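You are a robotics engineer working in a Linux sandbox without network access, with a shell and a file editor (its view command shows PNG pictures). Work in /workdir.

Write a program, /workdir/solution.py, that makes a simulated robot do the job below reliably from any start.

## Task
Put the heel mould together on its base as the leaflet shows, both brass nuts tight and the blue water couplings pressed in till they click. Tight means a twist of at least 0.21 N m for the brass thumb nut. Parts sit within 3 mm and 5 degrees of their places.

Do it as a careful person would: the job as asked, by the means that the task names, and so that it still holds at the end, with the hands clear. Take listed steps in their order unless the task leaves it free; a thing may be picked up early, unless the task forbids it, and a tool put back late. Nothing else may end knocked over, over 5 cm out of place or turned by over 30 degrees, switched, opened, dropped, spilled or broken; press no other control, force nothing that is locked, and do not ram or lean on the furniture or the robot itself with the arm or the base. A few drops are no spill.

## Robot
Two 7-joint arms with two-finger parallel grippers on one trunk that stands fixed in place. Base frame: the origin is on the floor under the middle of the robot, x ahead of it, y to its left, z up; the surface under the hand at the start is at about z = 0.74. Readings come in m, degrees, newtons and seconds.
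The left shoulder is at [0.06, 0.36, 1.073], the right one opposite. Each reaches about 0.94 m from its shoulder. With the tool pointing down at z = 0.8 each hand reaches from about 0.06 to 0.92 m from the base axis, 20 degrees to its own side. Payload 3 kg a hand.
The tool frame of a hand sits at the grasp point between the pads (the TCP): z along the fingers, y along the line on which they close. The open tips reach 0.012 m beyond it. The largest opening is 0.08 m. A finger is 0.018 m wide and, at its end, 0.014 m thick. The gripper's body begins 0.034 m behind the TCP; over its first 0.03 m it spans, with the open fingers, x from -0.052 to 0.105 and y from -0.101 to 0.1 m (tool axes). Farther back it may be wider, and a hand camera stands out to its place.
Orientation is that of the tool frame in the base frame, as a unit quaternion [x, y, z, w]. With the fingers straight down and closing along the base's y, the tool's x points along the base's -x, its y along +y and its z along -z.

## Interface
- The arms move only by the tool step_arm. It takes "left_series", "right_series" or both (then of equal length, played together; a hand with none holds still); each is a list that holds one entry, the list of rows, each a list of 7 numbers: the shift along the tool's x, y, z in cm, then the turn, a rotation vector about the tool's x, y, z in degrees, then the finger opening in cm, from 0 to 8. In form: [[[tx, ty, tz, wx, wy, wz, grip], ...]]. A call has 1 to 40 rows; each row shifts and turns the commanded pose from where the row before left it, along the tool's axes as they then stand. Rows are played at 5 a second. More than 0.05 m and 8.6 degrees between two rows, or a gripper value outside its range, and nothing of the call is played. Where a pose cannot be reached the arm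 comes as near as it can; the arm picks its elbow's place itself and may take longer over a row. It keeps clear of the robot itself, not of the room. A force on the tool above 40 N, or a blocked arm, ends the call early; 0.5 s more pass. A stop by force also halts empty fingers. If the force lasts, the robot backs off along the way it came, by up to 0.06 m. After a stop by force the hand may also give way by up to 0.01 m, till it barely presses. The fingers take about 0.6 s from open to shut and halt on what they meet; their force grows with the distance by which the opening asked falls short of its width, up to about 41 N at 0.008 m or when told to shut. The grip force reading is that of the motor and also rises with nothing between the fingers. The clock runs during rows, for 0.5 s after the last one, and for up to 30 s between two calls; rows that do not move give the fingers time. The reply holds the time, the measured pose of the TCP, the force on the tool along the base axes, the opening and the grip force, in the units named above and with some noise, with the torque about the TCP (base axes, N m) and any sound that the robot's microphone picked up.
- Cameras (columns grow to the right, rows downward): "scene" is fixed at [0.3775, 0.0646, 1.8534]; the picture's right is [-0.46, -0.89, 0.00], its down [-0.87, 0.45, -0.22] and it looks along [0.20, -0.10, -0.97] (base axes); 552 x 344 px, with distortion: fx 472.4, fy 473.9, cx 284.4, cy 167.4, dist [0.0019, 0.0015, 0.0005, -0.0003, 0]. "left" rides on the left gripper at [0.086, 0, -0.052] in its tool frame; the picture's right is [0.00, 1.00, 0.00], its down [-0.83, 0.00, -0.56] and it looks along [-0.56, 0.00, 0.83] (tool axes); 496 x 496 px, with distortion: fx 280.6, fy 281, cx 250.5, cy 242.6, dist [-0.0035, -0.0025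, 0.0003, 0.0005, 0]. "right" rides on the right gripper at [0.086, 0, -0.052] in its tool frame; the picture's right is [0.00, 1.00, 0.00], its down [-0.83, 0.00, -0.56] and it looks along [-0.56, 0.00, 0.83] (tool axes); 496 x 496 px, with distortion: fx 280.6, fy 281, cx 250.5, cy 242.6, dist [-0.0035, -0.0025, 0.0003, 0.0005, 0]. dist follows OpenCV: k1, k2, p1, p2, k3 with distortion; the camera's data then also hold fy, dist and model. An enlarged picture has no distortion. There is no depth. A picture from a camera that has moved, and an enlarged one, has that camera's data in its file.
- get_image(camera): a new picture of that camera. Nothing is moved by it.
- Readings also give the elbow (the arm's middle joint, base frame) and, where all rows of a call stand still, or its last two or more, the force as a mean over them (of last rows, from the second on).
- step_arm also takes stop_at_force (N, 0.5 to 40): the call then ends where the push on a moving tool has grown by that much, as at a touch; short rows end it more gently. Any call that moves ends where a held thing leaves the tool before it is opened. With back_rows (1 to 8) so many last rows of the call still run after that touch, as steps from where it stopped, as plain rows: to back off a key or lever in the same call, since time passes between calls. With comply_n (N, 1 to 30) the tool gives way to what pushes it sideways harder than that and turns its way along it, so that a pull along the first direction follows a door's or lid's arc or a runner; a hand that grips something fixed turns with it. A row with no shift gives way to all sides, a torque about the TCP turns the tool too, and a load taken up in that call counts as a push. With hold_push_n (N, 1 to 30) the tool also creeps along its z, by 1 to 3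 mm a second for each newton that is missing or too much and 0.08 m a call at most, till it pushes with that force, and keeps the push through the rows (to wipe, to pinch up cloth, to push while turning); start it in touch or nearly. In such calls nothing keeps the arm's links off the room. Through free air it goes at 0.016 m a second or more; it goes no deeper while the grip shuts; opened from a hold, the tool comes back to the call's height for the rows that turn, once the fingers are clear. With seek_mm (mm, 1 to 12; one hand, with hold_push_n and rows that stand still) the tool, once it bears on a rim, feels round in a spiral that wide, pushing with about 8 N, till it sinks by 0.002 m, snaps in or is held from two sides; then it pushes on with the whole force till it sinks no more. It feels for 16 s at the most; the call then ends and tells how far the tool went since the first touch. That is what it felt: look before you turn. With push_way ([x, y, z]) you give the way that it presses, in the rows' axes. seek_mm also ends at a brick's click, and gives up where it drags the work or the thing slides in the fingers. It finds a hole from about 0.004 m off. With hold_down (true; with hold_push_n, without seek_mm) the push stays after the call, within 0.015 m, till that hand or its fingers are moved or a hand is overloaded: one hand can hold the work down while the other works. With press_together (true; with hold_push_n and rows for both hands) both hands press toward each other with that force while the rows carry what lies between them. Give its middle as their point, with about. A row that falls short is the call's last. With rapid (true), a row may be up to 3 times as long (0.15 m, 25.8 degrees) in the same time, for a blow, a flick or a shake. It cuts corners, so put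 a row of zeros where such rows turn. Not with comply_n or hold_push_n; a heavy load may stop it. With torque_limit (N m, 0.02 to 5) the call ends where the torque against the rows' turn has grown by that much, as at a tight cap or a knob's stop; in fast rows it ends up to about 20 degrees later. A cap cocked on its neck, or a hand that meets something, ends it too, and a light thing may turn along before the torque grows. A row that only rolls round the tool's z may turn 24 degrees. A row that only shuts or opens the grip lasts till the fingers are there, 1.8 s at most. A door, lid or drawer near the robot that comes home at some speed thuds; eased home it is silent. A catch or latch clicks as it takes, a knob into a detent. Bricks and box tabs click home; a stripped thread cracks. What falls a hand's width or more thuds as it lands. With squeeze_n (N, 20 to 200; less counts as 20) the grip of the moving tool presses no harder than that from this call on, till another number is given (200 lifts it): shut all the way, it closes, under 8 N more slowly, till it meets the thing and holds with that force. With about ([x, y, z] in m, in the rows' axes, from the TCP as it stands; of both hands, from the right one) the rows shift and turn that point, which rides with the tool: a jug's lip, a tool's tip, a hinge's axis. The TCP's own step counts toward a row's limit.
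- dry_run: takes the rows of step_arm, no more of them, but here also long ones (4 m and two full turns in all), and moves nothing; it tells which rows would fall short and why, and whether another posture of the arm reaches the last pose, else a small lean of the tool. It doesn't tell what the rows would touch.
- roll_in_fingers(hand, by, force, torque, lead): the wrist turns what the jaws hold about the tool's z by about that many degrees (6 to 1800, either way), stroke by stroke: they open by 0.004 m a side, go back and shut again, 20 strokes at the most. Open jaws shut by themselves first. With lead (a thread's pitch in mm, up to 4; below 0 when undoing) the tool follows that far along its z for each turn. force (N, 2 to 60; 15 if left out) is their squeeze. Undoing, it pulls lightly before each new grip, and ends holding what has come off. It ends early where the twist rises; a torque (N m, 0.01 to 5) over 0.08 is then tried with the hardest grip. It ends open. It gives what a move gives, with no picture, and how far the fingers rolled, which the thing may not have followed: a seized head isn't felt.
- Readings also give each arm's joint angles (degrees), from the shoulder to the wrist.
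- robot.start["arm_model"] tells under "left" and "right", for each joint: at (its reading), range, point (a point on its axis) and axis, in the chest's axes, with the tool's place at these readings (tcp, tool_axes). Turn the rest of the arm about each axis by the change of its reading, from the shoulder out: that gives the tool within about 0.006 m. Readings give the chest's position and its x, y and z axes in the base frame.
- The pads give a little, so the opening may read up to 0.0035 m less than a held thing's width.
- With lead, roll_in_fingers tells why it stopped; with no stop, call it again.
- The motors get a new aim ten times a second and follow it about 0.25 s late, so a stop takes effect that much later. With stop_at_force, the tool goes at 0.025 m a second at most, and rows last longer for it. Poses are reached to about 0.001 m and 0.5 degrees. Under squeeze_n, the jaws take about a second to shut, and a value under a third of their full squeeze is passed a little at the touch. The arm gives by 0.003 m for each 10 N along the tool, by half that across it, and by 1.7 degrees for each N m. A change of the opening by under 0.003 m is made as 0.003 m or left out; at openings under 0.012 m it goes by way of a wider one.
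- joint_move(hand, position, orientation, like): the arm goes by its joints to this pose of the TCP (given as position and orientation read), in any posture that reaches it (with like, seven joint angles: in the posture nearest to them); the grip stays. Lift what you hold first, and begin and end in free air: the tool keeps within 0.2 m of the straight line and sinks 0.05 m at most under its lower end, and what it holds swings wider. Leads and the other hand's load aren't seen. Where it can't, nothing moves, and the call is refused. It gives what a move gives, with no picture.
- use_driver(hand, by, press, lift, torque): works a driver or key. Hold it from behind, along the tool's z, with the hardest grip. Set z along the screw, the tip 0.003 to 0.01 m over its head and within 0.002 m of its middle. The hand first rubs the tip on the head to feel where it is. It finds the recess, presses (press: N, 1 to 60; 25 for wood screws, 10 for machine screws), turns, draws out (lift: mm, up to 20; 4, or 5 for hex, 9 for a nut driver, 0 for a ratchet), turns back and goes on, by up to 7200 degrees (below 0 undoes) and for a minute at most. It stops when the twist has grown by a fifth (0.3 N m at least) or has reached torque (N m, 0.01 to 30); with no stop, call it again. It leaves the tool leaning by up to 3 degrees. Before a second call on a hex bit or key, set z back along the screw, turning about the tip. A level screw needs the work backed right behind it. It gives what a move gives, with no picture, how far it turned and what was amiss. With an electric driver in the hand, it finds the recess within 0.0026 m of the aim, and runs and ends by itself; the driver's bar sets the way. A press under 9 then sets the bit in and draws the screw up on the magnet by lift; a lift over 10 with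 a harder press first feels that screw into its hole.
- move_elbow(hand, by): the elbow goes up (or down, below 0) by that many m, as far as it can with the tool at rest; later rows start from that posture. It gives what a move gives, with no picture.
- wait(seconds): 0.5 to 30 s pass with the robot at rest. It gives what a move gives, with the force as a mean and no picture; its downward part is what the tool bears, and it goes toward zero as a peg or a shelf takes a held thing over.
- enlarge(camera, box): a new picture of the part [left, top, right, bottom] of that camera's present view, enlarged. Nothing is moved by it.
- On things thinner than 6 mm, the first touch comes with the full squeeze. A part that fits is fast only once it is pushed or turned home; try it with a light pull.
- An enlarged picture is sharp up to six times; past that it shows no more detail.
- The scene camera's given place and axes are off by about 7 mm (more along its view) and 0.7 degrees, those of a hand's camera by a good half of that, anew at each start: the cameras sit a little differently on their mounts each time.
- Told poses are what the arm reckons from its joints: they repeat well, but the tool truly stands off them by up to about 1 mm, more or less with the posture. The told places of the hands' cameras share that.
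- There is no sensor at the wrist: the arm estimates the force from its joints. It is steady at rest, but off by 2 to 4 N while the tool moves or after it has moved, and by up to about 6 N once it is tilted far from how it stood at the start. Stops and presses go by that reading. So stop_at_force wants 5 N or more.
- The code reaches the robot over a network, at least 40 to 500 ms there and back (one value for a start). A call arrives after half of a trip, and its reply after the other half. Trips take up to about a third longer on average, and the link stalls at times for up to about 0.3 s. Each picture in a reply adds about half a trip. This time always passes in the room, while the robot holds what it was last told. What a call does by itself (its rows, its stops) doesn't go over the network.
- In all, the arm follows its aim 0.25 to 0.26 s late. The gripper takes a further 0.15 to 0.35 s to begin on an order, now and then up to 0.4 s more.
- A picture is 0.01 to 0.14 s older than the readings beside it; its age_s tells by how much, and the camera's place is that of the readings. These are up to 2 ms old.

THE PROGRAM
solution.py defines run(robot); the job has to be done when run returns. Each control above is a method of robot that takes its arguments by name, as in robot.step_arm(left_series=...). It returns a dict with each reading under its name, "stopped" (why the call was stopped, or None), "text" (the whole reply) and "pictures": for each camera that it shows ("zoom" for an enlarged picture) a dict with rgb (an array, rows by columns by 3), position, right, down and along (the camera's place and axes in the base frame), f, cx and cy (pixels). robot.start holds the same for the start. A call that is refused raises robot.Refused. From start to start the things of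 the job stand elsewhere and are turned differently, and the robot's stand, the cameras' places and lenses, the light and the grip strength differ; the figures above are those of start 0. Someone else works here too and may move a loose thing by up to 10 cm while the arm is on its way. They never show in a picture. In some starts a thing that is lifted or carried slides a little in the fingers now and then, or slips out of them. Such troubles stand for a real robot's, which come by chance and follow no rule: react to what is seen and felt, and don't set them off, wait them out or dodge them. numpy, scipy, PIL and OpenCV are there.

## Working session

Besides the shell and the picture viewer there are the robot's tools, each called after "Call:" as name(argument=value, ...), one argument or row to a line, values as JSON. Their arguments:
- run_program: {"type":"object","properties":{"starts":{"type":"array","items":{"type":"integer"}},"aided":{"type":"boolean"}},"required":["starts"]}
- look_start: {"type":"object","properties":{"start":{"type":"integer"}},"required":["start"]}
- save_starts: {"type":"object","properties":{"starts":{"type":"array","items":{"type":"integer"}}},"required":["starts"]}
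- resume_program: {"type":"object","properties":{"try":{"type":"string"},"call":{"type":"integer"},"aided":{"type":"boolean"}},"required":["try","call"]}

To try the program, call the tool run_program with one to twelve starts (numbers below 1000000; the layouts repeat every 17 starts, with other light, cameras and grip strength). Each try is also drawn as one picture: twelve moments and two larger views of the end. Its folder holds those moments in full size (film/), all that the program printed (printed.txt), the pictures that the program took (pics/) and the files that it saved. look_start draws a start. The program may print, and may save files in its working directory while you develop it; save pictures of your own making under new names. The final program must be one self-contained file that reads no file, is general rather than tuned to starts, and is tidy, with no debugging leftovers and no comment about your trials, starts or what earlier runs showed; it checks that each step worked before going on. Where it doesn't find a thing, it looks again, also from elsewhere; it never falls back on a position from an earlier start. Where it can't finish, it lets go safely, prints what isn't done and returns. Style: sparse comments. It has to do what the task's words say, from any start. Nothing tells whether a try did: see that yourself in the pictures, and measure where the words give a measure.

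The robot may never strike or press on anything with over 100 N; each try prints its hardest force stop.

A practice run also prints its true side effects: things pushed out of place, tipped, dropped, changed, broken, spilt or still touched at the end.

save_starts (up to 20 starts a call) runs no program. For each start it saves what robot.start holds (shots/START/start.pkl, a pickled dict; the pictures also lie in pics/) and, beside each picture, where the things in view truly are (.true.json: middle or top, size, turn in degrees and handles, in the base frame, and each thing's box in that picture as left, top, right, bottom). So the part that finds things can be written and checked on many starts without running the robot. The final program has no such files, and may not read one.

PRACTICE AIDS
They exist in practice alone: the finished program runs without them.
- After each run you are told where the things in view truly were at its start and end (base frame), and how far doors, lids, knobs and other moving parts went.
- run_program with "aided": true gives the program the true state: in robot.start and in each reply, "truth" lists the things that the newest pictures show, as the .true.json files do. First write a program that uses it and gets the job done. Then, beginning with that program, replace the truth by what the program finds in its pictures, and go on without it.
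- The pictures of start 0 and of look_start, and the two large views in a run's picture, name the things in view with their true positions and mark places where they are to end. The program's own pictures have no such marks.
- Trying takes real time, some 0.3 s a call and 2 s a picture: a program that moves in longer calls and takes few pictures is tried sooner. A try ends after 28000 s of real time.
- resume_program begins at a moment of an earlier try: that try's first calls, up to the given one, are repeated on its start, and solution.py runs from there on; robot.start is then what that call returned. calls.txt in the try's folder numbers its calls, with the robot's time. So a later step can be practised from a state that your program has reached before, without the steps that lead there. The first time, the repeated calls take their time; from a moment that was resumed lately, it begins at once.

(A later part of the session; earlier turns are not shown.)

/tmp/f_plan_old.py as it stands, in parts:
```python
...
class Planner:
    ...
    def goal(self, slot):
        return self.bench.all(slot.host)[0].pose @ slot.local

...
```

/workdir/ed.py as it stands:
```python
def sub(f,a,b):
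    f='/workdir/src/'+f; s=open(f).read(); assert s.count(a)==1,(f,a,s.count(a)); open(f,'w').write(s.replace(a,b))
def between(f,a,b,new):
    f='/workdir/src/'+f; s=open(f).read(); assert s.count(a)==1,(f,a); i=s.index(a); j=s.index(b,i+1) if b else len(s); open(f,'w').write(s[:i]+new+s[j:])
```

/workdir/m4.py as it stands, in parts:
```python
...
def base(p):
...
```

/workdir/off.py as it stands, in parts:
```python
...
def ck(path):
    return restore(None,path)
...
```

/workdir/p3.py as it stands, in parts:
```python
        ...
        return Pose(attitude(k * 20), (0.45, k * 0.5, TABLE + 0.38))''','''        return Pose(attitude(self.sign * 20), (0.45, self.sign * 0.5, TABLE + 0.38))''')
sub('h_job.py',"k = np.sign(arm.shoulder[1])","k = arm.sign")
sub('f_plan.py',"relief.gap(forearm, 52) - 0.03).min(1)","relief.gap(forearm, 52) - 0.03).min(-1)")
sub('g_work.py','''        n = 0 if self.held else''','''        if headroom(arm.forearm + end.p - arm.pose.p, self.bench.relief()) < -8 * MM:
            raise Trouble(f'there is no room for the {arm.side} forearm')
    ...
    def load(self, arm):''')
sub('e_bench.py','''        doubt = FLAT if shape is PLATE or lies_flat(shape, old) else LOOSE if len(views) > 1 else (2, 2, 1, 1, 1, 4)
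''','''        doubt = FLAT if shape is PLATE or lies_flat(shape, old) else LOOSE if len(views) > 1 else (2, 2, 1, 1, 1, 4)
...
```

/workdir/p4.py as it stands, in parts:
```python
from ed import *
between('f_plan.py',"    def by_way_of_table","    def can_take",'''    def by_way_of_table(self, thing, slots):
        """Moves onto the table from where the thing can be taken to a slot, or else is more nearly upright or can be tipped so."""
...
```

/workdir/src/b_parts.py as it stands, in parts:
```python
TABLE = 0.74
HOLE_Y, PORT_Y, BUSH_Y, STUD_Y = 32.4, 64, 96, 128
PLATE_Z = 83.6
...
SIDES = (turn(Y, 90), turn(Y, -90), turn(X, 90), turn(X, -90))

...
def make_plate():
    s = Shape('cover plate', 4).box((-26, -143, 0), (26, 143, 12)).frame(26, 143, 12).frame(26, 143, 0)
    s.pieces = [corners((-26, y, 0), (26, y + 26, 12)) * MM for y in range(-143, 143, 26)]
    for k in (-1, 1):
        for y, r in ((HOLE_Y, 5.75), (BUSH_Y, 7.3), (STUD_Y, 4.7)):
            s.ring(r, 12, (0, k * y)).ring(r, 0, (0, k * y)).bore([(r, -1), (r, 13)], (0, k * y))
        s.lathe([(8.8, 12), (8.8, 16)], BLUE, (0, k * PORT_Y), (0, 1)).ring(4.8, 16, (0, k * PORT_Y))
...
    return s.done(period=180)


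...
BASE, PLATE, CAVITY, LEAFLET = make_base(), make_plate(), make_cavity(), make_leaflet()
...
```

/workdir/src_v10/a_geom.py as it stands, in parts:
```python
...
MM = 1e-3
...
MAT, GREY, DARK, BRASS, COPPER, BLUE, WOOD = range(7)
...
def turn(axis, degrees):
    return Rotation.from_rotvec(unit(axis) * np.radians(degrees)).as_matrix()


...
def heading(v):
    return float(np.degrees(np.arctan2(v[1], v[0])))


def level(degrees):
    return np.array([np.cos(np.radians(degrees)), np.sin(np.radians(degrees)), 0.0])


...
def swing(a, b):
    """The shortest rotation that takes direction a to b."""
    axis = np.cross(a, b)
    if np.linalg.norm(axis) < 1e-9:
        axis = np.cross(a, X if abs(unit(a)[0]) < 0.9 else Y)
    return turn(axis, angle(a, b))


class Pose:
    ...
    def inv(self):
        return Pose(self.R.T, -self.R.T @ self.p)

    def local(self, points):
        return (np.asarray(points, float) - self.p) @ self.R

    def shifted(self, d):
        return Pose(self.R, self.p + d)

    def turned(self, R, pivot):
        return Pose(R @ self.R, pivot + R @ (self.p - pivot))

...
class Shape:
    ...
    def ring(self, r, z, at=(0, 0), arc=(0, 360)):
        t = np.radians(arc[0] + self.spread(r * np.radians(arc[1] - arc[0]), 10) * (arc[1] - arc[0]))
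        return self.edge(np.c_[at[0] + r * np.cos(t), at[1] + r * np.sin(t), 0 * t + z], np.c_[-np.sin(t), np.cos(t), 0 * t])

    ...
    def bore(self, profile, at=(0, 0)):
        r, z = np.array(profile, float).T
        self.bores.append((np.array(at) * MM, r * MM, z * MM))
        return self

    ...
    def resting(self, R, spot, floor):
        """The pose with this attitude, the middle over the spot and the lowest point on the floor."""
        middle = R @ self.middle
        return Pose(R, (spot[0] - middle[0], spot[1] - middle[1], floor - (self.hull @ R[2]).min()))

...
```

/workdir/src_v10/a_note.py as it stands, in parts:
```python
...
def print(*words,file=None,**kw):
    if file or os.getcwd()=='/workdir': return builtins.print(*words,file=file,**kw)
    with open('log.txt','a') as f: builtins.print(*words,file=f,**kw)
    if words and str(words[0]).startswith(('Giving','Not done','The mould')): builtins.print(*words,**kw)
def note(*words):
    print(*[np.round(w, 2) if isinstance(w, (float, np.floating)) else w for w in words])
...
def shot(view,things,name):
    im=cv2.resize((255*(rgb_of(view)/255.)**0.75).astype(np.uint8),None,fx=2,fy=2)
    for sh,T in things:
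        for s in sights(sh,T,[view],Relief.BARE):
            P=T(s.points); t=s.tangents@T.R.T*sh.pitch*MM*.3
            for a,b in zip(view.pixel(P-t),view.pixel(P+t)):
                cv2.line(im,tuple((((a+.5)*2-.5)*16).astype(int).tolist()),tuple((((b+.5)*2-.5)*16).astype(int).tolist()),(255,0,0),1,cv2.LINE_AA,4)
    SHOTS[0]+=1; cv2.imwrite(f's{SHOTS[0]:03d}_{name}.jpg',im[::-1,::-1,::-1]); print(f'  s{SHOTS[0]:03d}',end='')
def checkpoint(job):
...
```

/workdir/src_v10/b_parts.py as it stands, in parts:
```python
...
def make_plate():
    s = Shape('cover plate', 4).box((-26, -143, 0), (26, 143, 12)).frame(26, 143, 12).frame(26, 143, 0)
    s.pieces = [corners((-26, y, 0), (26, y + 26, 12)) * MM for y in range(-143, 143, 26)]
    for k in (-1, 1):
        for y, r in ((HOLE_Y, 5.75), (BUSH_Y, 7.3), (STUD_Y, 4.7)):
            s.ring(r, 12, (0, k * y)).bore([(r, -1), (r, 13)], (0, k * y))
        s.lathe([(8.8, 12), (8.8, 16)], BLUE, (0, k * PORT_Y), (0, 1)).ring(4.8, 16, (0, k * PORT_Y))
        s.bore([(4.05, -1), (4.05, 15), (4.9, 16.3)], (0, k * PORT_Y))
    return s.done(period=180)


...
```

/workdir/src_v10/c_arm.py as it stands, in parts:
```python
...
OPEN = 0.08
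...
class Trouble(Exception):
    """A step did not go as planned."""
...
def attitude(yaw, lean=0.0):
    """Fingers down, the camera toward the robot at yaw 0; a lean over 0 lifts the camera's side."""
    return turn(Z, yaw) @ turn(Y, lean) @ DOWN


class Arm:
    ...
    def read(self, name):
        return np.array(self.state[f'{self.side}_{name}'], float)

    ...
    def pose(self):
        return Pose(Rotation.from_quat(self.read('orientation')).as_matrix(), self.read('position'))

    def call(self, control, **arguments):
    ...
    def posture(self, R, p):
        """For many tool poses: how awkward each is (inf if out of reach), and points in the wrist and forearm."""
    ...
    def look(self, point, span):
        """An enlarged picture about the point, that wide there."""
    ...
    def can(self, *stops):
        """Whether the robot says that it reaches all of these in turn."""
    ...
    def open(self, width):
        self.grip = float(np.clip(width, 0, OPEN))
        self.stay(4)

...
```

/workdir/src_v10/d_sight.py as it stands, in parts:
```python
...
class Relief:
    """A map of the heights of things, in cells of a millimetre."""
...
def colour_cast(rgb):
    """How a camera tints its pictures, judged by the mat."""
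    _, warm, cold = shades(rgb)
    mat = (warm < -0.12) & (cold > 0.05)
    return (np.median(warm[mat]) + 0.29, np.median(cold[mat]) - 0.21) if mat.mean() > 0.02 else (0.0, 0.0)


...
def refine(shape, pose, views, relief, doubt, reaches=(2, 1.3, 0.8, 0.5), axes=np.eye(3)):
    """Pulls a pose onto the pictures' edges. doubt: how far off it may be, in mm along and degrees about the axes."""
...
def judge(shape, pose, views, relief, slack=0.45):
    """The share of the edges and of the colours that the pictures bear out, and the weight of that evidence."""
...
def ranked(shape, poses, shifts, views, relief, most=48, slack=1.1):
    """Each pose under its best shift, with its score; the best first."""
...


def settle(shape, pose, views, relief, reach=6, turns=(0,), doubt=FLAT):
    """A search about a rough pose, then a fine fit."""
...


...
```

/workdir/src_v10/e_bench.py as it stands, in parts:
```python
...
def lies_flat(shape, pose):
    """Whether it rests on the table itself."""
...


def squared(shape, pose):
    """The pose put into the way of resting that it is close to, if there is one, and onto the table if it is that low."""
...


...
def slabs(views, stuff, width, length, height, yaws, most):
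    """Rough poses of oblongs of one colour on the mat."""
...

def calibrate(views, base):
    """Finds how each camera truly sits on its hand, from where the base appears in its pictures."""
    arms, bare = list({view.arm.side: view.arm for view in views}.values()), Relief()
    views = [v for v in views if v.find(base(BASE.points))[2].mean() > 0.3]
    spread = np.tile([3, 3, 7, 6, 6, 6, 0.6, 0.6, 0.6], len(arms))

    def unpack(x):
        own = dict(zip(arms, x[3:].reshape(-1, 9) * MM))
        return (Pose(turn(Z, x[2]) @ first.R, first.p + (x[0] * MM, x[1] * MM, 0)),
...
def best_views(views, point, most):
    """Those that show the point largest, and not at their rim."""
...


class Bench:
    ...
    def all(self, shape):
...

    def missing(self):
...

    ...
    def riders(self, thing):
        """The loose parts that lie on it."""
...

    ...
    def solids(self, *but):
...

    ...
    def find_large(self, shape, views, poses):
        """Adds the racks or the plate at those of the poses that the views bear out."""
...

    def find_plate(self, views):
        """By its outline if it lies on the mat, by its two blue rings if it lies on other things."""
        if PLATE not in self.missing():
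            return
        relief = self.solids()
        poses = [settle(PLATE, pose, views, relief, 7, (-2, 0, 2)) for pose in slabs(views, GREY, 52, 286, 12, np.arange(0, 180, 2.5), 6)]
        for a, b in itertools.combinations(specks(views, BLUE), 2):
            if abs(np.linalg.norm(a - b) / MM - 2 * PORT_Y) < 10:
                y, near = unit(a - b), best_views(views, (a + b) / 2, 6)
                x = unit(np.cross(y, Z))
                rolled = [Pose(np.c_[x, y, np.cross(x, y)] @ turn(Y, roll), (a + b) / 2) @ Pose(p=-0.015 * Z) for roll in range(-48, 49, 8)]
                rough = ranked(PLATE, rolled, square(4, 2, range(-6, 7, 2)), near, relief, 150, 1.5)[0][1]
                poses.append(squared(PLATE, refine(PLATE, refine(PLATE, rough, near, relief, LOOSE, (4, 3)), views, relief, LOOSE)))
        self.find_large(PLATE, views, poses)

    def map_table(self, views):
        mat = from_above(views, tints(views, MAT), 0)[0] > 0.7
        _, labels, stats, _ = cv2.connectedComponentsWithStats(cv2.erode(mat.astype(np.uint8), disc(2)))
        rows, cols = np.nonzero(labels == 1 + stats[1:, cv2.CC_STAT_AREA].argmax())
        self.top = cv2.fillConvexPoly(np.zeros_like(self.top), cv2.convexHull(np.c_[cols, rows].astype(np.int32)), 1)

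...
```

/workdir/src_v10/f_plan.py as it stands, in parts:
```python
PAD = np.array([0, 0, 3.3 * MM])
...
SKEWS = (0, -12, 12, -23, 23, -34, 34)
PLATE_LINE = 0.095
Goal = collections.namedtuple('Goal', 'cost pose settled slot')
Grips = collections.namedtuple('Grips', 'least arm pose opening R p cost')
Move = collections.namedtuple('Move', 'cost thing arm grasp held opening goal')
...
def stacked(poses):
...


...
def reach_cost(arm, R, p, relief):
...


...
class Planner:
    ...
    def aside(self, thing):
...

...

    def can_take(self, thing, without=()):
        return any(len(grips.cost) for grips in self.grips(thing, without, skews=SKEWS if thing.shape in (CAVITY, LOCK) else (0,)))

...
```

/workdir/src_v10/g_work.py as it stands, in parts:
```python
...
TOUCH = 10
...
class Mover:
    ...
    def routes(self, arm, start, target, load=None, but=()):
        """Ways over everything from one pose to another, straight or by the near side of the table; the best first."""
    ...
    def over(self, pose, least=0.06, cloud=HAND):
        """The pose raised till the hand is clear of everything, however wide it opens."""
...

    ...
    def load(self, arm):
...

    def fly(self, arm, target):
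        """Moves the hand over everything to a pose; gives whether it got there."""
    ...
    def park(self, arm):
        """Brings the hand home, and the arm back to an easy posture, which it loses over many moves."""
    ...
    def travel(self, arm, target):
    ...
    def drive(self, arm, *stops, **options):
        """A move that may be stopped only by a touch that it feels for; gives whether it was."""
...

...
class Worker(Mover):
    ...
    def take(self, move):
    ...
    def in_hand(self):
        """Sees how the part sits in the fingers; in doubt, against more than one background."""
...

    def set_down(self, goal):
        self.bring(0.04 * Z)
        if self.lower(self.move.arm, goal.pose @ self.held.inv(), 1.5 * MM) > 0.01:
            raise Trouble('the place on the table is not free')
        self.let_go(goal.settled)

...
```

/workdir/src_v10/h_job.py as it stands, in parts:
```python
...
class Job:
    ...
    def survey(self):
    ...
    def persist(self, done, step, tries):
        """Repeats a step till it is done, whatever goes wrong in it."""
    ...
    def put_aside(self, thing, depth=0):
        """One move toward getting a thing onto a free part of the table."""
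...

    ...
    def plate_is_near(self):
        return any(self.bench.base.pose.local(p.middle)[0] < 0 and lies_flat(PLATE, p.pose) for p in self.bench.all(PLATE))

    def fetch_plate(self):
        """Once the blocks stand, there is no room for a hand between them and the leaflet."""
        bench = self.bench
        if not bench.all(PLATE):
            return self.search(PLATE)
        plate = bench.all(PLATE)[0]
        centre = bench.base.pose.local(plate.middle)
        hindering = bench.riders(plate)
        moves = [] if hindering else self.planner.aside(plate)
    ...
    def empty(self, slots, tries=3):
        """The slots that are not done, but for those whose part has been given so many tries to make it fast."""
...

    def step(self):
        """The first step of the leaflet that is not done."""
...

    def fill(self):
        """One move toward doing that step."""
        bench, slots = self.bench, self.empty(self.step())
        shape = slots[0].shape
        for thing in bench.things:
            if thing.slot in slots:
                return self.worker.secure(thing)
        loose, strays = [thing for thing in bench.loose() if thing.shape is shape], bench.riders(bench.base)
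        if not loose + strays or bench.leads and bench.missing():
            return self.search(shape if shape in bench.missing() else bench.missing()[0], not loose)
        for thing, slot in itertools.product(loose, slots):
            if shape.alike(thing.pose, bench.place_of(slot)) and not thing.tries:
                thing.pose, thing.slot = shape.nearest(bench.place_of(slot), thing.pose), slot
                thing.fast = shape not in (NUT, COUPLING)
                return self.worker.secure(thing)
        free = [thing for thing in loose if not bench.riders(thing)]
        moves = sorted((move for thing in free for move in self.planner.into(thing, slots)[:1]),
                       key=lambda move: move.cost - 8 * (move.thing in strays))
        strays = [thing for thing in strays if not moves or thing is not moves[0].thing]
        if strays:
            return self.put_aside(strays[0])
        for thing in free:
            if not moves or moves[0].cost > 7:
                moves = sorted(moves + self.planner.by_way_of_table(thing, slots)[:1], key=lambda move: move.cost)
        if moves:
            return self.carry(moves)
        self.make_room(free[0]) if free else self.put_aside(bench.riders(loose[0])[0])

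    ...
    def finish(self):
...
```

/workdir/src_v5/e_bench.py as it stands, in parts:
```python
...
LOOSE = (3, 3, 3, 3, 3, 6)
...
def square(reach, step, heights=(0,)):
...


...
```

```bash
cd /workdir; cat > /tmp/e.py <<'E'
from ed import *
sub('b_parts.py',"s.ring(r, 12, (0, k * y)).bore(","s.ring(r, 12, (0, k * y)).ring(r, 0, (0, k * y)).bore(")
sub('b_parts.py',"        s.bore([(4.05, -1), (4.05, 15), (4.9, 16.3)], (0, k * PORT_Y))","        s.ring(4.05, 0, (0, k * PORT_Y)).bore([(4.05, -1), (4.05, 15), (4.9, 16.3)], (0, k * PORT_Y))")
sub('b_parts.py',"PLATE_Z = 83.6\n","PLATE_Z = 83.6\nFLIP = Pose(turn(Y, 180), (0, 0, 12 * MM))\n")
between('e_bench.py',"    def find_plate(self, views):","    def map_table(self, views):",'''    def find_plate(self, views):
        """By its outline if it lies on the mat; on other things by its two blue rings or, face down, by its outline again."""
        for guesses in self.plates_on_mat, self.plates_by_rings, self.plates_face_down:
            if PLATE in self.missing():
                relief = self.solids()
                self.find_large(PLATE, views, [side for pose in guesses(views, relief) for side in (pose, pose @ FLIP)])

    def plates_on_mat(self, views, relief):
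        return [settle(PLATE, pose, views, relief, 7, (-2, 0, 2)) for pose in slabs(views, GREY, 52, 286, 12, np.arange(0, 180, 2.5), 6)]

    def map_table(self, views):''') if 0 else None
E
cat ed.py; PYTHONPATH=. python3 /tmp/e.py; sed -n 1,95p src/d_sight.py
```

```text
def sub(f,a,b):
    f='/workdir/src/'+f; s=open(f).read(); assert s.count(a)==1,(f,a,s.count(a)); open(f,'w').write(s.replace(a,b))
def between(f,a,b,new):
    f='/workdir/src/'+f; s=open(f).read(); assert s.count(a)==1,(f,a); i=s.index(a); j=s.index(b,i+1) if b else len(s); open(f,'w').write(s[:i]+new+s[j:])


FLAT = (4, 4, 0.3, 0.1, 0.1, 6)
LOOSE = (3, 3, 3, 3, 3, 6)


class Relief:
    """A map of the heights of things, in cells of a millimetre."""
    LOW, SIZE = (0.1, -0.75), (1050, 1500)

    def __init__(self, things=(), clutter=None):
        self.map = np.zeros(self.SIZE, np.float32)
        pieces = [thing.pose(piece) for thing in things for piece in thing.shape.pieces]
        for piece in sorted(pieces, key=lambda p: p[:, 2].max()):
            cells = ((piece[:, :2] - self.LOW) / MM * 8)[:, ::-1].astype(np.int32)
            cv2.fillConvexPoly(self.map, cv2.convexHull(cells), float(piece[:, 2].max() - TABLE), shift=3)
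        if clutter is not None:
            self.map = np.maximum(self.map, clutter)
        self.maps = {0: self.map}

    def cells(self, points):
        return tuple(np.clip((points[..., i] - (self.LOW[i] - MM / 2)) / MM, 0, self.SIZE[i] - 1).astype(np.int32) for i in (0, 1))

    def grown(self, margin):
        if margin not in self.maps:
            self.maps[margin] = cv2.dilate(self.map, disc(margin) if margin < 8 else np.ones((2 * margin + 1,) * 2, np.uint8))
        return self.maps[margin]

    def gap(self, points, margin=0):
        """How high the points are over whatever lies within the margin (mm) of them."""
        return points[..., 2] - TABLE - self.grown(margin)[self.cells(points)]


Relief.BARE = Relief()


def disc(r):
    return (np.hypot(*np.mgrid[-r:r + 1, -r:r + 1]) <= r + 0.3).astype(np.uint8)


def shades(rgb):
    """Brightness, redness and blueness, as logarithms."""
    r, g, b = cv2.split(np.log(rgb.astype(np.float32) + 6))
    return g, r - g, b - g


def colour_cast(rgb):
    """How a camera tints its pictures, judged by the mat."""
    _, warm, cold = shades(rgb)
    mat = (warm < -0.12) & (cold > 0.05)
    return (np.median(warm[mat]) + 0.29, np.median(cold[mat]) - 0.21) if mat.mean() > 0.02 else (0.0, 0.0)


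def materials(rgb, cast):
    """For each pixel, how well its colour suits each kind of stuff."""
    g, warm, cold = shades(rgb)
    warm, cold = warm - cast[0], cold - cast[1]
    hue, strength = np.degrees(np.arctan2(-cold, warm)), np.hypot(warm, cold)
    blue = ramp(cold + 0.45 * warm, 0.2, 0.3) * ramp(warm, -0.08, -0.18)
    mat = ramp(warm, -0.08, -0.15) * ramp(cold, 0.02, 0.08) * (1 - blue)
    grey = ramp(np.abs(warm), 0.16, 0.09) * ramp(np.abs(cold - 0.05), 0.32, 0.2)
    usual = np.median(g[mat > 0.5]) if (mat > 0.5).sum() > 500 else np.log(90)
    dark = np.maximum(grey * ramp(g - usual, 0.35, 0.0), ramp(g - usual, -0.5, -0.8) * ramp(cold, -0.25, -0.1) * (1 - blue))
    mat *= ramp(g - usual, -1.15, -0.85)
    brass = ramp(hue, 56, 64) * ramp(hue, 140, 120) * ramp(strength, 0.12, 0.3)
    copper = ramp(hue, 54, 46) * ramp(hue, -10, 8) * ramp(strength, 0.1, 0.22)
    wood = ramp(hue, 38, 46) * ramp(hue, 72, 64) * ramp(strength, 0.12, 0.22)
    return (np.stack([mat, grey, dark, brass, copper, blue, wood]) * 255).astype(np.uint8)


class View:
    """A picture of a hand camera, with what is needed to match models to it. stuff and hand are maps of half its size."""
    LOG = 8000

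    def __init__(self, picture, arm):
        self.arm, rgb = arm, picture['rgb'].astype(np.float32)
        axes = np.transpose([picture['right'], picture['down'], picture['along']])
        self.told = Pose(Rotation.from_matrix(axes).as_matrix(), picture['position'])
        self.f, self.centre = picture['f'], np.array([picture['cx'], picture['cy']])
        self.size = np.array(rgb.shape[1::-1])
        log = cv2.GaussianBlur(np.log(rgb + 14), (0, 0), 1.0)
        self.log = (log * self.LOG).astype(np.uint16)
        gx, gy = cv2.Sobel(log, cv2.CV_32F, 1, 0) / 8, cv2.Sobel(log, cv2.CV_32F, 0, 1) / 8
        a, b = (gy * gy - gx * gx).sum(2), (-2 * gx * gy).sum(2)
        self.edge_way = (np.round(np.arctan2(b, a) * 128 / np.pi) % 256).astype(np.uint8)
        self.edge_strength = (255 * ramp(np.sqrt(np.hypot(a, b)), 0.02, 0.07)).astype(np.uint8)
        self.stuff = materials(cv2.resize(cv2.GaussianBlur(rgb, (0, 0), 0.6), (self.size + 1) // 2, interpolation=cv2.INTER_AREA), arm.cast)
        self.hand = np.full(self.stuff.shape[1:], 9, np.float32)
        for piece in hand_pieces(arm.width)[:5]:
            self.cover((arm.lens @ arm.mount).local(piece))

    def cover(self, piece):
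        """Notes that a convex piece, given in the camera's frame, hides what lies behind it."""
        front = np.maximum(piece, (-9, -9, 0.02))
        pixels = self.centre + self.f * (front[:, None, :2] + corners((-1.5, -1.5), (1.5, 1.5)) * MM) / front[:, None, 2:]
```

```bash
cd /workdir; cat > /tmp/e.py <<'E'
from ed import *
sub('e_bench.py',"def calibrate(views, base):",'''def plate_face_down(flat, views, relief):
    """Fits the plate, rings down and perhaps tilted, near a level pose."""
    near = best_views(views, flat(PLATE.middle), 4)
    poses = [flat @ Pose().turned(turn(X, pitch) @ turn(Y, roll), PLATE.middle) @ FLIP for pitch in range(-20, 21, 4) for roll in (-20, 0, 20)]
    rough = ranked(PLATE, poses, square(12, 3, range(-12, 13, 4)), near, Relief.BARE, 100, 2)[0][1]
    return squared(PLATE, refine(PLATE, refine(PLATE, rough, near, relief, LOOSE, (6, 5, 4, 3)), views, relief, LOOSE))


def calibrate(views, base):''')
sub('e_bench.py','''        """By its outline if it lies on the mat, by its two blue rings if it lies on other things."""''','''        """By its outline if it lies on the mat or face down, by its two blue rings if it lies on other things."""''')
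sub('e_bench.py','''        self.find_large(PLATE, views, poses)
''','''        for height in (16, 40, 64, 88):
            for flat in slabs(views, GREY, 52, 286, height, np.arange(0, 180, 2.5), 1):
                poses.append(plate_face_down(flat.shifted((height - 12) * MM * Z), views, relief))
        self.find_large(PLATE, views, poses)
''')
sub('f_plan.py',"    def can_take(self, thing, without=()):",'''    def meetings(self, giver, held):
        """Ways for the other hand to take the plate from the side of its rings: that hand, the giver's pose, the grip on the plate."""
        taker, relief, found = self.arms[giver is self.arms[0]], self.bench.relief(), []
        along = held.local(PAD)[1]
        grips = [Pose(attitude(yaw), (0, along - np.copysign(0.026, along), 0.015)) for yaw in (90, -90)]
        for x, yaw, roll, grip in itertools.product((0.45, 0.52, 0.59), (-20, 0, 20), range(0, 360, 30), grips):
            tool = Pose(swing(-Z, level(yaw - 90 * giver.sign)) @ attitude(roll), (x, 0, TABLE + 0.3))
            cost = sum(reach_cost(arm, *stacked([pose, pose @ BACK]), relief).max() for arm, pose in ((giver, tool), (taker, tool @ held @ grip)))
            found += [(cost, taker, tool, grip)] * bool(cost < np.inf)
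        note('  meetings', len(found), np.sort([way[0] for way in found])[:8].round(1))
        return [way[1:] for way in sorted(found, key=lambda way: way[0])]

    def can_take(self, thing, without=()):''')
sub('f_plan.py',"PLATE_LINE = 0.095\n","PLATE_LINE = 0.095\nBACK = Pose(p=-0.1 * Z)\n")
sub('g_work.py',"    def set_down(self, goal):",'''    def hand_over(self, meetings):
        """Passes the plate to the other hand, which comes from its far side and so holds it turned over."""
        move, giver = self.move, self.move.arm
        for taker, tool, grip in meetings[:12]:
            grasp = tool @ self.held @ grip
            if any(taker.can(*stops, grasp) for stops in self.routes(taker, taker.aim, grasp @ BACK)) and self.fly(giver, tool):
                break
        else:
            raise Trouble('the hands find no way to meet')
        self.in_hand()
        plate = giver.pose @ self.held
        if not self.fly(taker, plate @ grip @ BACK):
            raise Trouble(f'the {taker.side} hand finds no way')
        view = taker.look(plate(PLATE.middle), 0.3)
        grasp = refine(PLATE, plate, [view], Relief.BARE, (2, 2, 2, 0.5, 0.5, 0.5), (4, 3, 2, 1)) @ grip
        shot(view, [(PLATE, grasp @ grip.inv())], 'meet')
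        note('  meet', judge(PLATE, grasp @ grip.inv(), [view], Relief.BARE).edges, (plate.local(grasp.p) - grip.p).round(4), giver.read('joint angles').round(), taker.read('joint angles').round())
        self.drive(taker, *[grasp @ BACK] * 2)
        if not self.drive(taker, grasp, grasp, step=5 * MM, stop_at_force=1.5 * TOUCH):
            taker.open(0)
        note('  both', taker.width, taker.read('ft_force').round(1), giver.read('ft_force').round(1), (grasp.local(taker.pose.p) / MM).round(1))
        if abs(taker.width - giver.width) < 3 * MM:
            self.move, self.held = move._replace(arm=taker, held=grip.inv()), grip.inv()
            move.thing.pose = PLATE.resting(move.goal.settled.R @ FLIP.R, move.goal.settled(PLATE.middle), TABLE)
        free = giver if self.move.arm is taker else taker
        free.open(OPEN)
        self.drive(free, free.aim @ BACK, step=0.01)

    def set_down(self, goal):''')
sub('h_job.py','''        return any(self.bench.base.pose.local(p.middle)[0] < 0 and lies_flat(PLATE, p.pose) for p in self.bench.all(PLATE))
''','''        return any(self.bench.base.pose.local(p.middle)[0] < 0 and lies_flat(PLATE, p.pose) for p in self.bench.all(PLATE))

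    def turn_over(self, plate):
        """Leaves the plate in the other hand, to be put down with its rings up."""
        moves = self.planner.aside(plate)
        if self.bench.riders(plate) or not moves:
            return self.put_aside(plate)
        self.worker.take(moves[0])
        self.worker.hand_over(self.planner.meetings(moves[0].arm, self.worker.held))
''')
sub('h_job.py','''        bench, slots = self.bench, self.empty(self.step())
        shape = slots[0].shape
''','''        bench, slots = self.bench, self.empty(self.step())
        shape = slots[0].shape
        for plate in bench.all(PLATE):
            if plate.pose.R[2, 2] < 0:
                return self.turn_over(plate)
''')
E
PYTHONPATH=. python3 /tmp/e.py; cat > e14.py <<'E'


def run(robot):
    class R: pass
    r = R(); r.start = pickle.load(open('/workdir/shots/114/start.pkl', 'rb'))
    job = Job(r)
    for a in job.arms:
        a.robot = robot
        a.cast = colour_cast(a.robot.get_image(camera=a.side)['pictures'][a.side]['rgb'])
    job.arms[0].call('wait', seconds=0.5)
    for a in job.arms:
        a.aim = a.pose
        a.open(OPEN)
    try:
        job.survey()
        checkpoint(job)
        job.persist(lambda: not job.worker.held and any(p.pose.R[2, 2] > 0.99 for p in job.bench.all(PLATE)), job.fill, 5)
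        print('The mould plate is turned')
    except (Trouble, Halt) as trouble:
        print('Giving up:', trouble)
    job.finish()
E
./build.sh e14.py; python3 - <<'E'
exec(open('off.py').read())
job=ck('034_start86/'+sorted(os.path.basename(f) for f in glob.glob('runs/034_start86/ck_*.pkl'))[0])
for arm in job.arms:
  for yaw in (90,-90):
    held=(Pose(attitude(yaw),(0,0.001,0.014))).inv()@FLIP
    t=time.time(); m=job.planner.meetings(arm,held); print(time.time()-t)
    for taker,tool,grip in m[:3]:
        o=tool@held@grip
        print(arm.side,tool.p,tool.R[:,2].round(2),tool.R[:,0].round(2),'|',o.p.round(3),o.R[:,2].round(2),o.R[:,0].round(2))
E
```

```text
  meetings 99 [6.2 6.2 6.2 6.2 6.2 6.2 6.2 6.2]
0.22316455841064453
left [0.59 0.   1.04] [ 0.34 -0.94  0.  ] [-0.88 -0.32 -0.34] | [ 0.573 -0.024  1.031] [-0.34  0.94 -0.  ] [-0.88 -0.32 -0.34]
left [0.59 0.   1.04] [ 0.34 -0.94  0.  ] [-0.6  -0.22 -0.77] | [ 0.58  -0.022  1.02 ] [-0.34  0.94 -0.  ] [-0.6  -0.22 -0.77]
left [0.59 0.   1.04] [ 0.34 -0.94  0.  ] [-0.93 -0.34  0.17] | [ 0.572 -0.025  1.045] [-0.34  0.94 -0.  ] [-0.93 -0.34  0.17]
  meetings 101 [6.2 6.2 6.2 6.2 6.2 6.2 6.2 6.2]
0.21449708938598633
left [0.59 0.   1.04] [ 0.34 -0.94  0.  ] [0.6  0.22 0.77] | [ 0.58  -0.022  1.02 ] [-0.34  0.94 -0.  ] [-0.6  -0.22 -0.77]
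left [0.59 0.   1.04] [ 0.34 -0.94  0.  ] [0.16 0.06 0.98] | [ 0.592 -0.018  1.014] [-0.34  0.94 -0.  ] [-0.16 -0.06 -0.98]
left [0.59 0.   1.04] [ 0.34 -0.94  0.  ] [0.16 0.06 0.98] | [ 0.592 -0.018  1.014] [-0.34  0.94 -0.  ] [0.16 0.06 0.98]
  meetings 99 [6.2 6.2 6.2 6.2 6.2 6.2 6.2 6.2]
0.21210455894470215
right [0.59 0.   1.04] [0.34 0.94 0.  ] [-0.88  0.32 -0.34] | [0.573 0.024 1.031] [-0.34 -0.94  0.  ] [-0.88  0.32 -0.34]
right [0.59 0.   1.04] [0.34 0.94 0.  ] [-0.6   0.22 -0.77] | [0.58  0.022 1.02 ] [-0.34 -0.94 -0.  ] [-0.6   0.22 -0.77]
right [0.59 0.   1.04] [0.34 0.94 0.  ] [-0.93  0.34  0.17] | [0.572 0.025 1.045] [-0.34 -0.94  0.  ] [-0.93  0.34  0.17]
  meetings 101 [6.2 6.2 6.2 6.2 6.2 6.2 6.2 6.2]
0.22316622734069824
right [0.59 0.   1.04] [0.34 0.94 0.  ] [ 0.6  -0.22  0.77] | [0.58  0.022 1.02 ] [-0.34 -0.94 -0.  ] [-0.6   0.22 -0.77]
right [0.59 0.   1.04] [0.34 0.94 0.  ] [ 0.16 -0.06  0.98] | [0.592 0.018 1.014] [-0.34 -0.94 -0.  ] [-0.16  0.06 -0.98]
right [0.59 0.   1.04] [0.34 0.94 0.  ] [ 0.16 -0.06  0.98] | [0.592 0.018 1.014] [-0.34 -0.94 -0.  ] [ 0.16 -0.06  0.98]
```

Call:
resume_program(
  try="055_start114",
  call=140,
  aided=true,
)

```text
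start 114: the program ran to its end; ended at 492 s after 198 calls; force stops 0; side effects: none; picture: runs/057_start114/film.png
truly, at the start (base frame, m): mould cover plate middle [0.76, -0.045, 0.748], turned -90.0 degrees; core pin middle [0.766, 0.146, 0.758], turned -90.0 degrees; cavity block middle [0.541, 0.144, 0.766], turned 99.0 degrees; cavity block middle [0.658, 0.148, 0.766], turned -110.0 degrees; brass locking block middle [0.595, 0.214, 0.761], turned -179.0 degrees; seat core middle [0.411, -0.081, 0.748], turned 58.0 degrees; guide pillar middle [0.843, 0.238, 0.792], turned -81.0 degrees; copper sprue bush middle [0.583, 0.032, 0.756], turned 123.0 degrees; core pin middle [0.442, 0.084, 0.758], turned 16.0 degrees; cavity block middle [0.452, -0.336, 0.766], turned 136.0 degrees; cavity block middle [0.555, -0.244, 0.766], turned 85.0 degrees; brass locking block middle [0.884, -0.341, 0.761], turned -108.0 degrees; seat core middle [0.422, -0.226, 0.748], turned -24.0 degrees; guide pillar middle [0.716, -0.317, 0.792], turned -61.0 degrees; copper sprue bush middle [0.813, -0.435, 0.756], turned 163.0 degrees; brass thumb nut middle [0.698, -0.133, 0.749], turned 100.0 degrees
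truly, at the end (base frame, m): mould cover plate middle [0.36, 0.196, 0.748], turned 51.0 degrees; core pin middle [0.766, 0.146, 0.758], turned -90.0 degrees; cavity block middle [0.541, 0.144, 0.766], turned 99.0 degrees; cavity block middle [0.658, 0.148, 0.766], turned -110.0 degrees; brass locking block middle [0.595, 0.214, 0.761], turned -179.0 degrees; seat core middle [0.411, -0.081, 0.748], turned 58.0 degrees; guide pillar middle [0.843, 0.238, 0.792], turned -81.0 degrees; copper sprue bush middle [0.581, 0.043, 0.756], turned 118.0 degrees; core pin middle [0.442, 0.084, 0.758], turned 16.0 degrees; cavity block middle [0.452, -0.336, 0.766], turned 136.0 degrees; cavity block middle [0.555, -0.244, 0.766], turned 85.0 degrees; brass locking block middle [0.884, -0.341, 0.761], turned -108.0 degrees; seat core middle [0.422, -0.226, 0.748], turned -24.0 degrees; guide pillar middle [0.716, -0.317, 0.792], turned -61.0 degrees; copper sprue bush middle [0.813, -0.435, 0.756], turned 163.0 degrees; brass thumb nut middle [0.489, 0.001, 0.749], turned 105.0 degrees
The mould plate is turned
Not done: core pin at +32 mm, core pin at -32 mm, cavity block at +18 mm, cavity block at -18 mm, cavity block at +47 mm, cavity block at -47 mm, locking block at +69 mm, locking block at -69 mm, seat core at +32 mm, seat core at -32 mm, guide pillar at +96 mm, guide pillar at -96 mm, cover plate, thumb nut at +128 mm, thumb nut at -128 mm, sprue bush at +32 mm, sprue bush at -32 mm, water coupling at +64 mm, water coupling at -64 mm
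```

```bash
cd /workdir; grep -v -E "^(found|  no) " runs/057_start114/log.txt | cut -c1-230 | tail -50
```

```text
  short left hand would fall short: row 7 (row 7: the arm would meet the other arm; short by 0.08 m and 0.0 degrees; no clear posture reaches the last pose from here)
  short left hand would fall short: row 7 (row 7: the arm would meet the other arm; short by 0.08 m and 0.0 degrees; no clear posture reaches the last pose from here)
  short left hand would fall short: row 8 (row 8: the arm would meet the other arm; short by 0.08 m and 0.0 degrees; no clear posture reaches the last pose from here)
  short left hand would fall short: row 7 (row 7: the arm would meet the other arm; short by 0.074 m and 0.0 degrees; no clear posture reaches the last pose from here)
  short left hand would fall short: row 8 (row 8: the arm would meet the other arm; short by 0.074 m and 0.0 degrees; no clear posture reaches the last pose from here)
  short left hand would fall short: row 8 (row 8: the arm would meet the other arm; short by 0.074 m and 0.0 degrees; no clear posture reaches the last pose from here)
  short left hand would fall short: row 9 (row 9: the arm would meet the other arm; short by 0.074 m and 0.0 degrees; no clear posture reaches the last pose from here)
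  short left hand would fall short: row 8 (row 8: the arm would meet the other arm; short by 0.074 m and 0.0 degrees; no clear posture reaches the last pose from here)
  short left hand would fall short: row 9 (row 9: the arm would meet the other arm; short by 0.074 m and 0.0 degrees; no clear posture reaches the last pose from here)
  short left hand would fall short: row 9 (row 9: the arm would meet the other arm; short by 0.074 m and 0.0 degrees; no clear posture reaches the last pose from here)
  short left hand would fall short: row 10 (row 10: the arm would meet the other arm; short by 0.074 m and 0.0 degrees; no clear posture reaches the last pose from here)
  short left hand would fall short: row 6 (row 6: the arm would meet the other arm; short by 0.083 m and 0.0 degrees; no clear posture reaches the last pose from here)
  short left hand would fall short: row 7 (row 7: the arm would meet the other arm; short by 0.083 m and 0.0 degrees; no clear posture reaches the last pose from here)
  short left hand would fall short: row 7 (row 7: the arm would meet the other arm; short by 0.083 m and 0.0 degrees; no clear posture reaches the last pose from here)
  short left hand would fall short: row 8 (row 8: the arm would meet the other arm; short by 0.083 m and 0.0 degrees; no clear posture reaches the last pose from here)
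  short left hand would fall short: row 8 (row 8: the arm would meet the other arm; short by 0.075 m and 0.0 degrees; no clear posture reaches the last pose from here)
  short left hand would fall short: row 9 (row 9: the arm would meet the other arm; short by 0.075 m and 0.0 degrees; no clear posture reaches the last pose from here)
  short left hand would fall short: row 6, 7, 8, 9 (row 6: the arm would meet the other arm; short by 0.006 m and 2.0 degrees; no clear posture reaches the last pose from here)
  short left hand would fall short: row 7, 8, 9, 10 (row 7: the arm would meet the other arm; short by 0.005 m and 2.0 degrees; no clear posture reaches the last pose from here)
  short left hand would fall short: row 7 (row 7: the arm would meet the other arm; short by 0.08 m and 0.0 degrees; no clear posture reaches the last pose from here)
  short left hand would fall short: row 8 (row 8: the arm would meet the other arm; short by 0.08 m and 0.0 degrees; no clear posture reaches the last pose from here)
  short left hand would fall short: row 5, 8 (row 5: the arm would meet the other arm; short by 0.005 m and 1.0 degrees; no clear posture reaches the last pose from here)
  short left hand would fall short: row 6, 9 (row 6: the arm would meet the other arm; short by 0.006 m and 2.0 degrees; no clear posture reaches the last pose from here)
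  short left hand would fall short: row 6 (row 6: the arm would meet the other arm; short by 0.075 m and 0.0 degrees; no clear posture reaches the last pose from here)
  short left hand would fall short: row 7 (row 7: the arm would meet the other arm; short by 0.075 m and 0.0 degrees; no clear posture reaches the last pose from here)
  short left hand would fall short: row 7 (row 7: the arm would meet the other arm; short by 0.075 m and 0.0 degrees; no clear posture reaches the last pose from here)
  short left hand would fall short: row 8 (row 8: the arm would meet the other arm; short by 0.075 m and 0.0 degrees; no clear posture reaches the last pose from here)
Retrying: the hands find no way to meet
CK ck_383.4.pkl real 381
== cover plate [0.619 0.027 0.777] to [0.36  0.196 0.756] right 2.07 yaw 21 lean 0 z 43.3 > yaw 36 lean -0 z 14.4 clock 383.4
  s002  in hand 0.92 1 [-0.  -0.3  0.2] [-0.1 -0.2 -0.1]
  lower [ 0.2 -0.   0.3] [-0.6 -1.6  0.3] None 
  s003  confirm 0.93 0.99 22.52 0.27 0.05
CK ck_411.7.pkl real 402
  s004  confirm 0.92 0.99 22.51 0.22 0.05
  lower [ 0.2  0.1 -0.4] [ 0.  -0.2 -0.4] None 
  shut 52.0 52.0 30.7
  meetings 97 [6.2 6.2 6.2 6.2 6.2 6.2 6.2 6.2]
  s005  in hand 0.91 1 [-0.1 -0.1  0.3] [-0.   0.3  0. ]
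  s006  meet 0.79 [-0.0004  0.0016 -0.0008] [-49.  94.  89. 135.   5. -16. -29.] [ -0.  30.   4. 106.  78. 101. -66.]
  both 0.05 [-0.8  0.7 -1.5] [-1.5 -2.8 -8.9] [-0.1  0.1  0.6]
CK ck_452.5.pkl real 454
== cover plate [0.36  0.196 0.748] to [0.36  0.196 0.74 ] left 3.08 yaw 36 lean -0 z 15.0 > yaw -129 lean -0 z 15.0 clock 452.5
  unwind right True 33.42 [-142.   40.  133.  136.  -29.   76.   26.]
  s007  in hand 0.92 1 [ 0.2 -0.1 -1.7] [-0.   0.1  0.1]
  lower [ 0.7 -0.2  0.4] [-0.6 -2.5  0.3] stopped in row 21 (left hand): the force on the tool changed by as much as was asked; the commanded pose now lies on the row's line, as far along as the tool got 
  s008  confirm 0.87 0.98 23.95 0.66 0.16
CK ck_485.1.pkl real 503
The mould plate is turned
Not done: core pin at +32 mm, core pin at -32 mm, cavity block at +18 mm, cavity block at -18 mm, cavity block at +47 mm, cavity block at -47 mm, locking block at +69 mm, locking block at -69 mm, seat core at +32 mm, seat core at 
```

View /workdir/runs/057_start114/film.png

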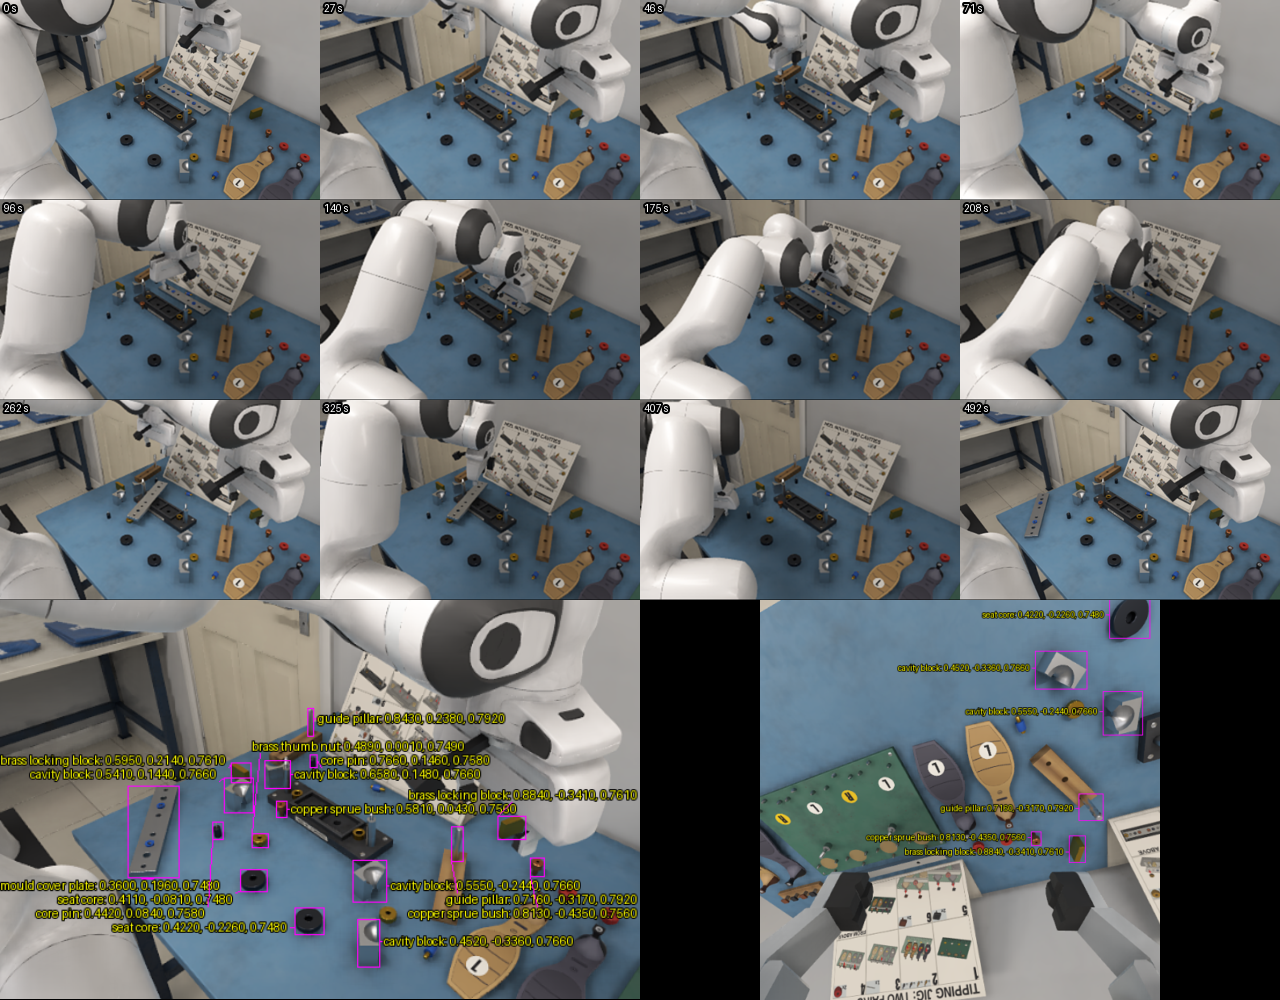

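```bash
cd /workdir; grep -E "large|found cover" runs/057_start114/log.txt | cut -c1-150; cat > /tmp/e.py <<'E'
from ed import *
sub('g_work.py','''        for taker, tool, grip in meetings[:12]:
            grasp = tool @ self.held @ grip
            if any(taker.can(*stops, grasp) for stops in self.routes(taker, taker.aim, grasp @ BACK)) and self.fly(giver, tool):
''','''        for taker, tool, grip in meetings[:40:5]:
            grasp = tool @ self.held @ grip
            if self.fly(giver, tool) and any(taker.can(*stops, grasp) for stops in self.routes(taker, taker.aim, grasp @ BACK)):
''')
E
PYTHONPATH=. python3 /tmp/e.py; cat > e15.py <<'E'


def run(robot):
    import random
    job = Job(robot); W = job.worker; B = job.bench; CAP[0] = 1500
    try:
        job.survey()
        def takeable(): return bool(B.all(PLATE)) and not B.riders(B.all(PLATE)[0]) and bool(job.planner.aside(B.all(PLATE)[0]))
        job.persist(takeable, job.fetch_plate, 25)
        try:
            move = job.planner.aside(B.all(PLATE)[0])[0]
            W.take(move)
            W.hand_over([(t, tool, FLIP @ grip) for t, tool, grip in job.planner.meetings(move.arm, W.held @ FLIP)])
            arm = W.move.arm
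            for _ in range(20):
                p = B.base.pose((random.uniform(-0.14, 0.0), random.uniform(-0.17, 0.17), 0.15))
                target = Pose(attitude(heading(p - arm.shoulder) + random.uniform(-100, 100)), p)
                if arm.posture(*stacked([target]))[0][0] < 2:
                    break
            W.travel(arm, target)
            arm.open(OPEN); B.leads.append(arm.pose.p); W.held = None
            note('INJECT', arm.pose.p.round(3), arm.state['clock'])
        except Trouble as trouble:
            print('Retrying: in the injection', trouble)
        checkpoint(job)
        job.persist(job.plate_is_near, job.fetch_plate, 25)
        job.persist(lambda: not W.held and any(p.pose.R[2, 2] > 0.99 for p in B.all(PLATE)), job.fill, 12)
        print('The mould plate is turned', round(arm.state['clock']))
    except (Trouble, Halt) as trouble:
        print('Giving up:', trouble)
    for a in job.arms: W.park(a)
E
./build.sh e15.py
```

```text
  large rack [ 0.6651 -0.3459  0.7402] 119.32 0.16 0.95 0.95 15.15
  large rack [0.7833 0.2283 0.7405] 99.13 0.11 0.88 0.96 13.87
  large rack [ 0.6385 -0.4816  0.74  ] 97.76 0.01 0.26 0.78 -0.4
  large cover plate [0.6177 0.0267 0.7846] -68.58 180.0 0.78 1.0 15.24
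found cover plate
  large cover plate [ 0.8548 -0.1147  0.7399] 1.56 0.01 0.43 0.99 4.65
  large cover plate [0.8546 0.0249 0.74  ] 2.03 0.0 0.42 0.98 4.12
  large cover plate [0.3788 0.3441 0.7407] 90.02 0.08 0.31 0.96 3.77
  large cover plate [0.8802 0.3449 0.7403] 90.62 0.04 0.19 0.96 0.36
  large cover plate [ 0.5704 -0.543   0.8299] -90.16 157.94 0.23 0.7 -2.06
  large cover plate [ 0.5954 -0.5495  0.8041] -83.03 161.99 0.18 0.77 -2.2
  large cover plate [ 0.6067 -0.5842  0.74  ] 90.46 0.0 0.2 0.76 -2.48
  large cover plate [0.9934 0.4629 0.74  ] 0.23 0.0 0.07 0.95 -3.66
  large cover plate [ 0.597  -0.5858  0.7969] -85.19 161.68 0.17 0.61 -3.89
```

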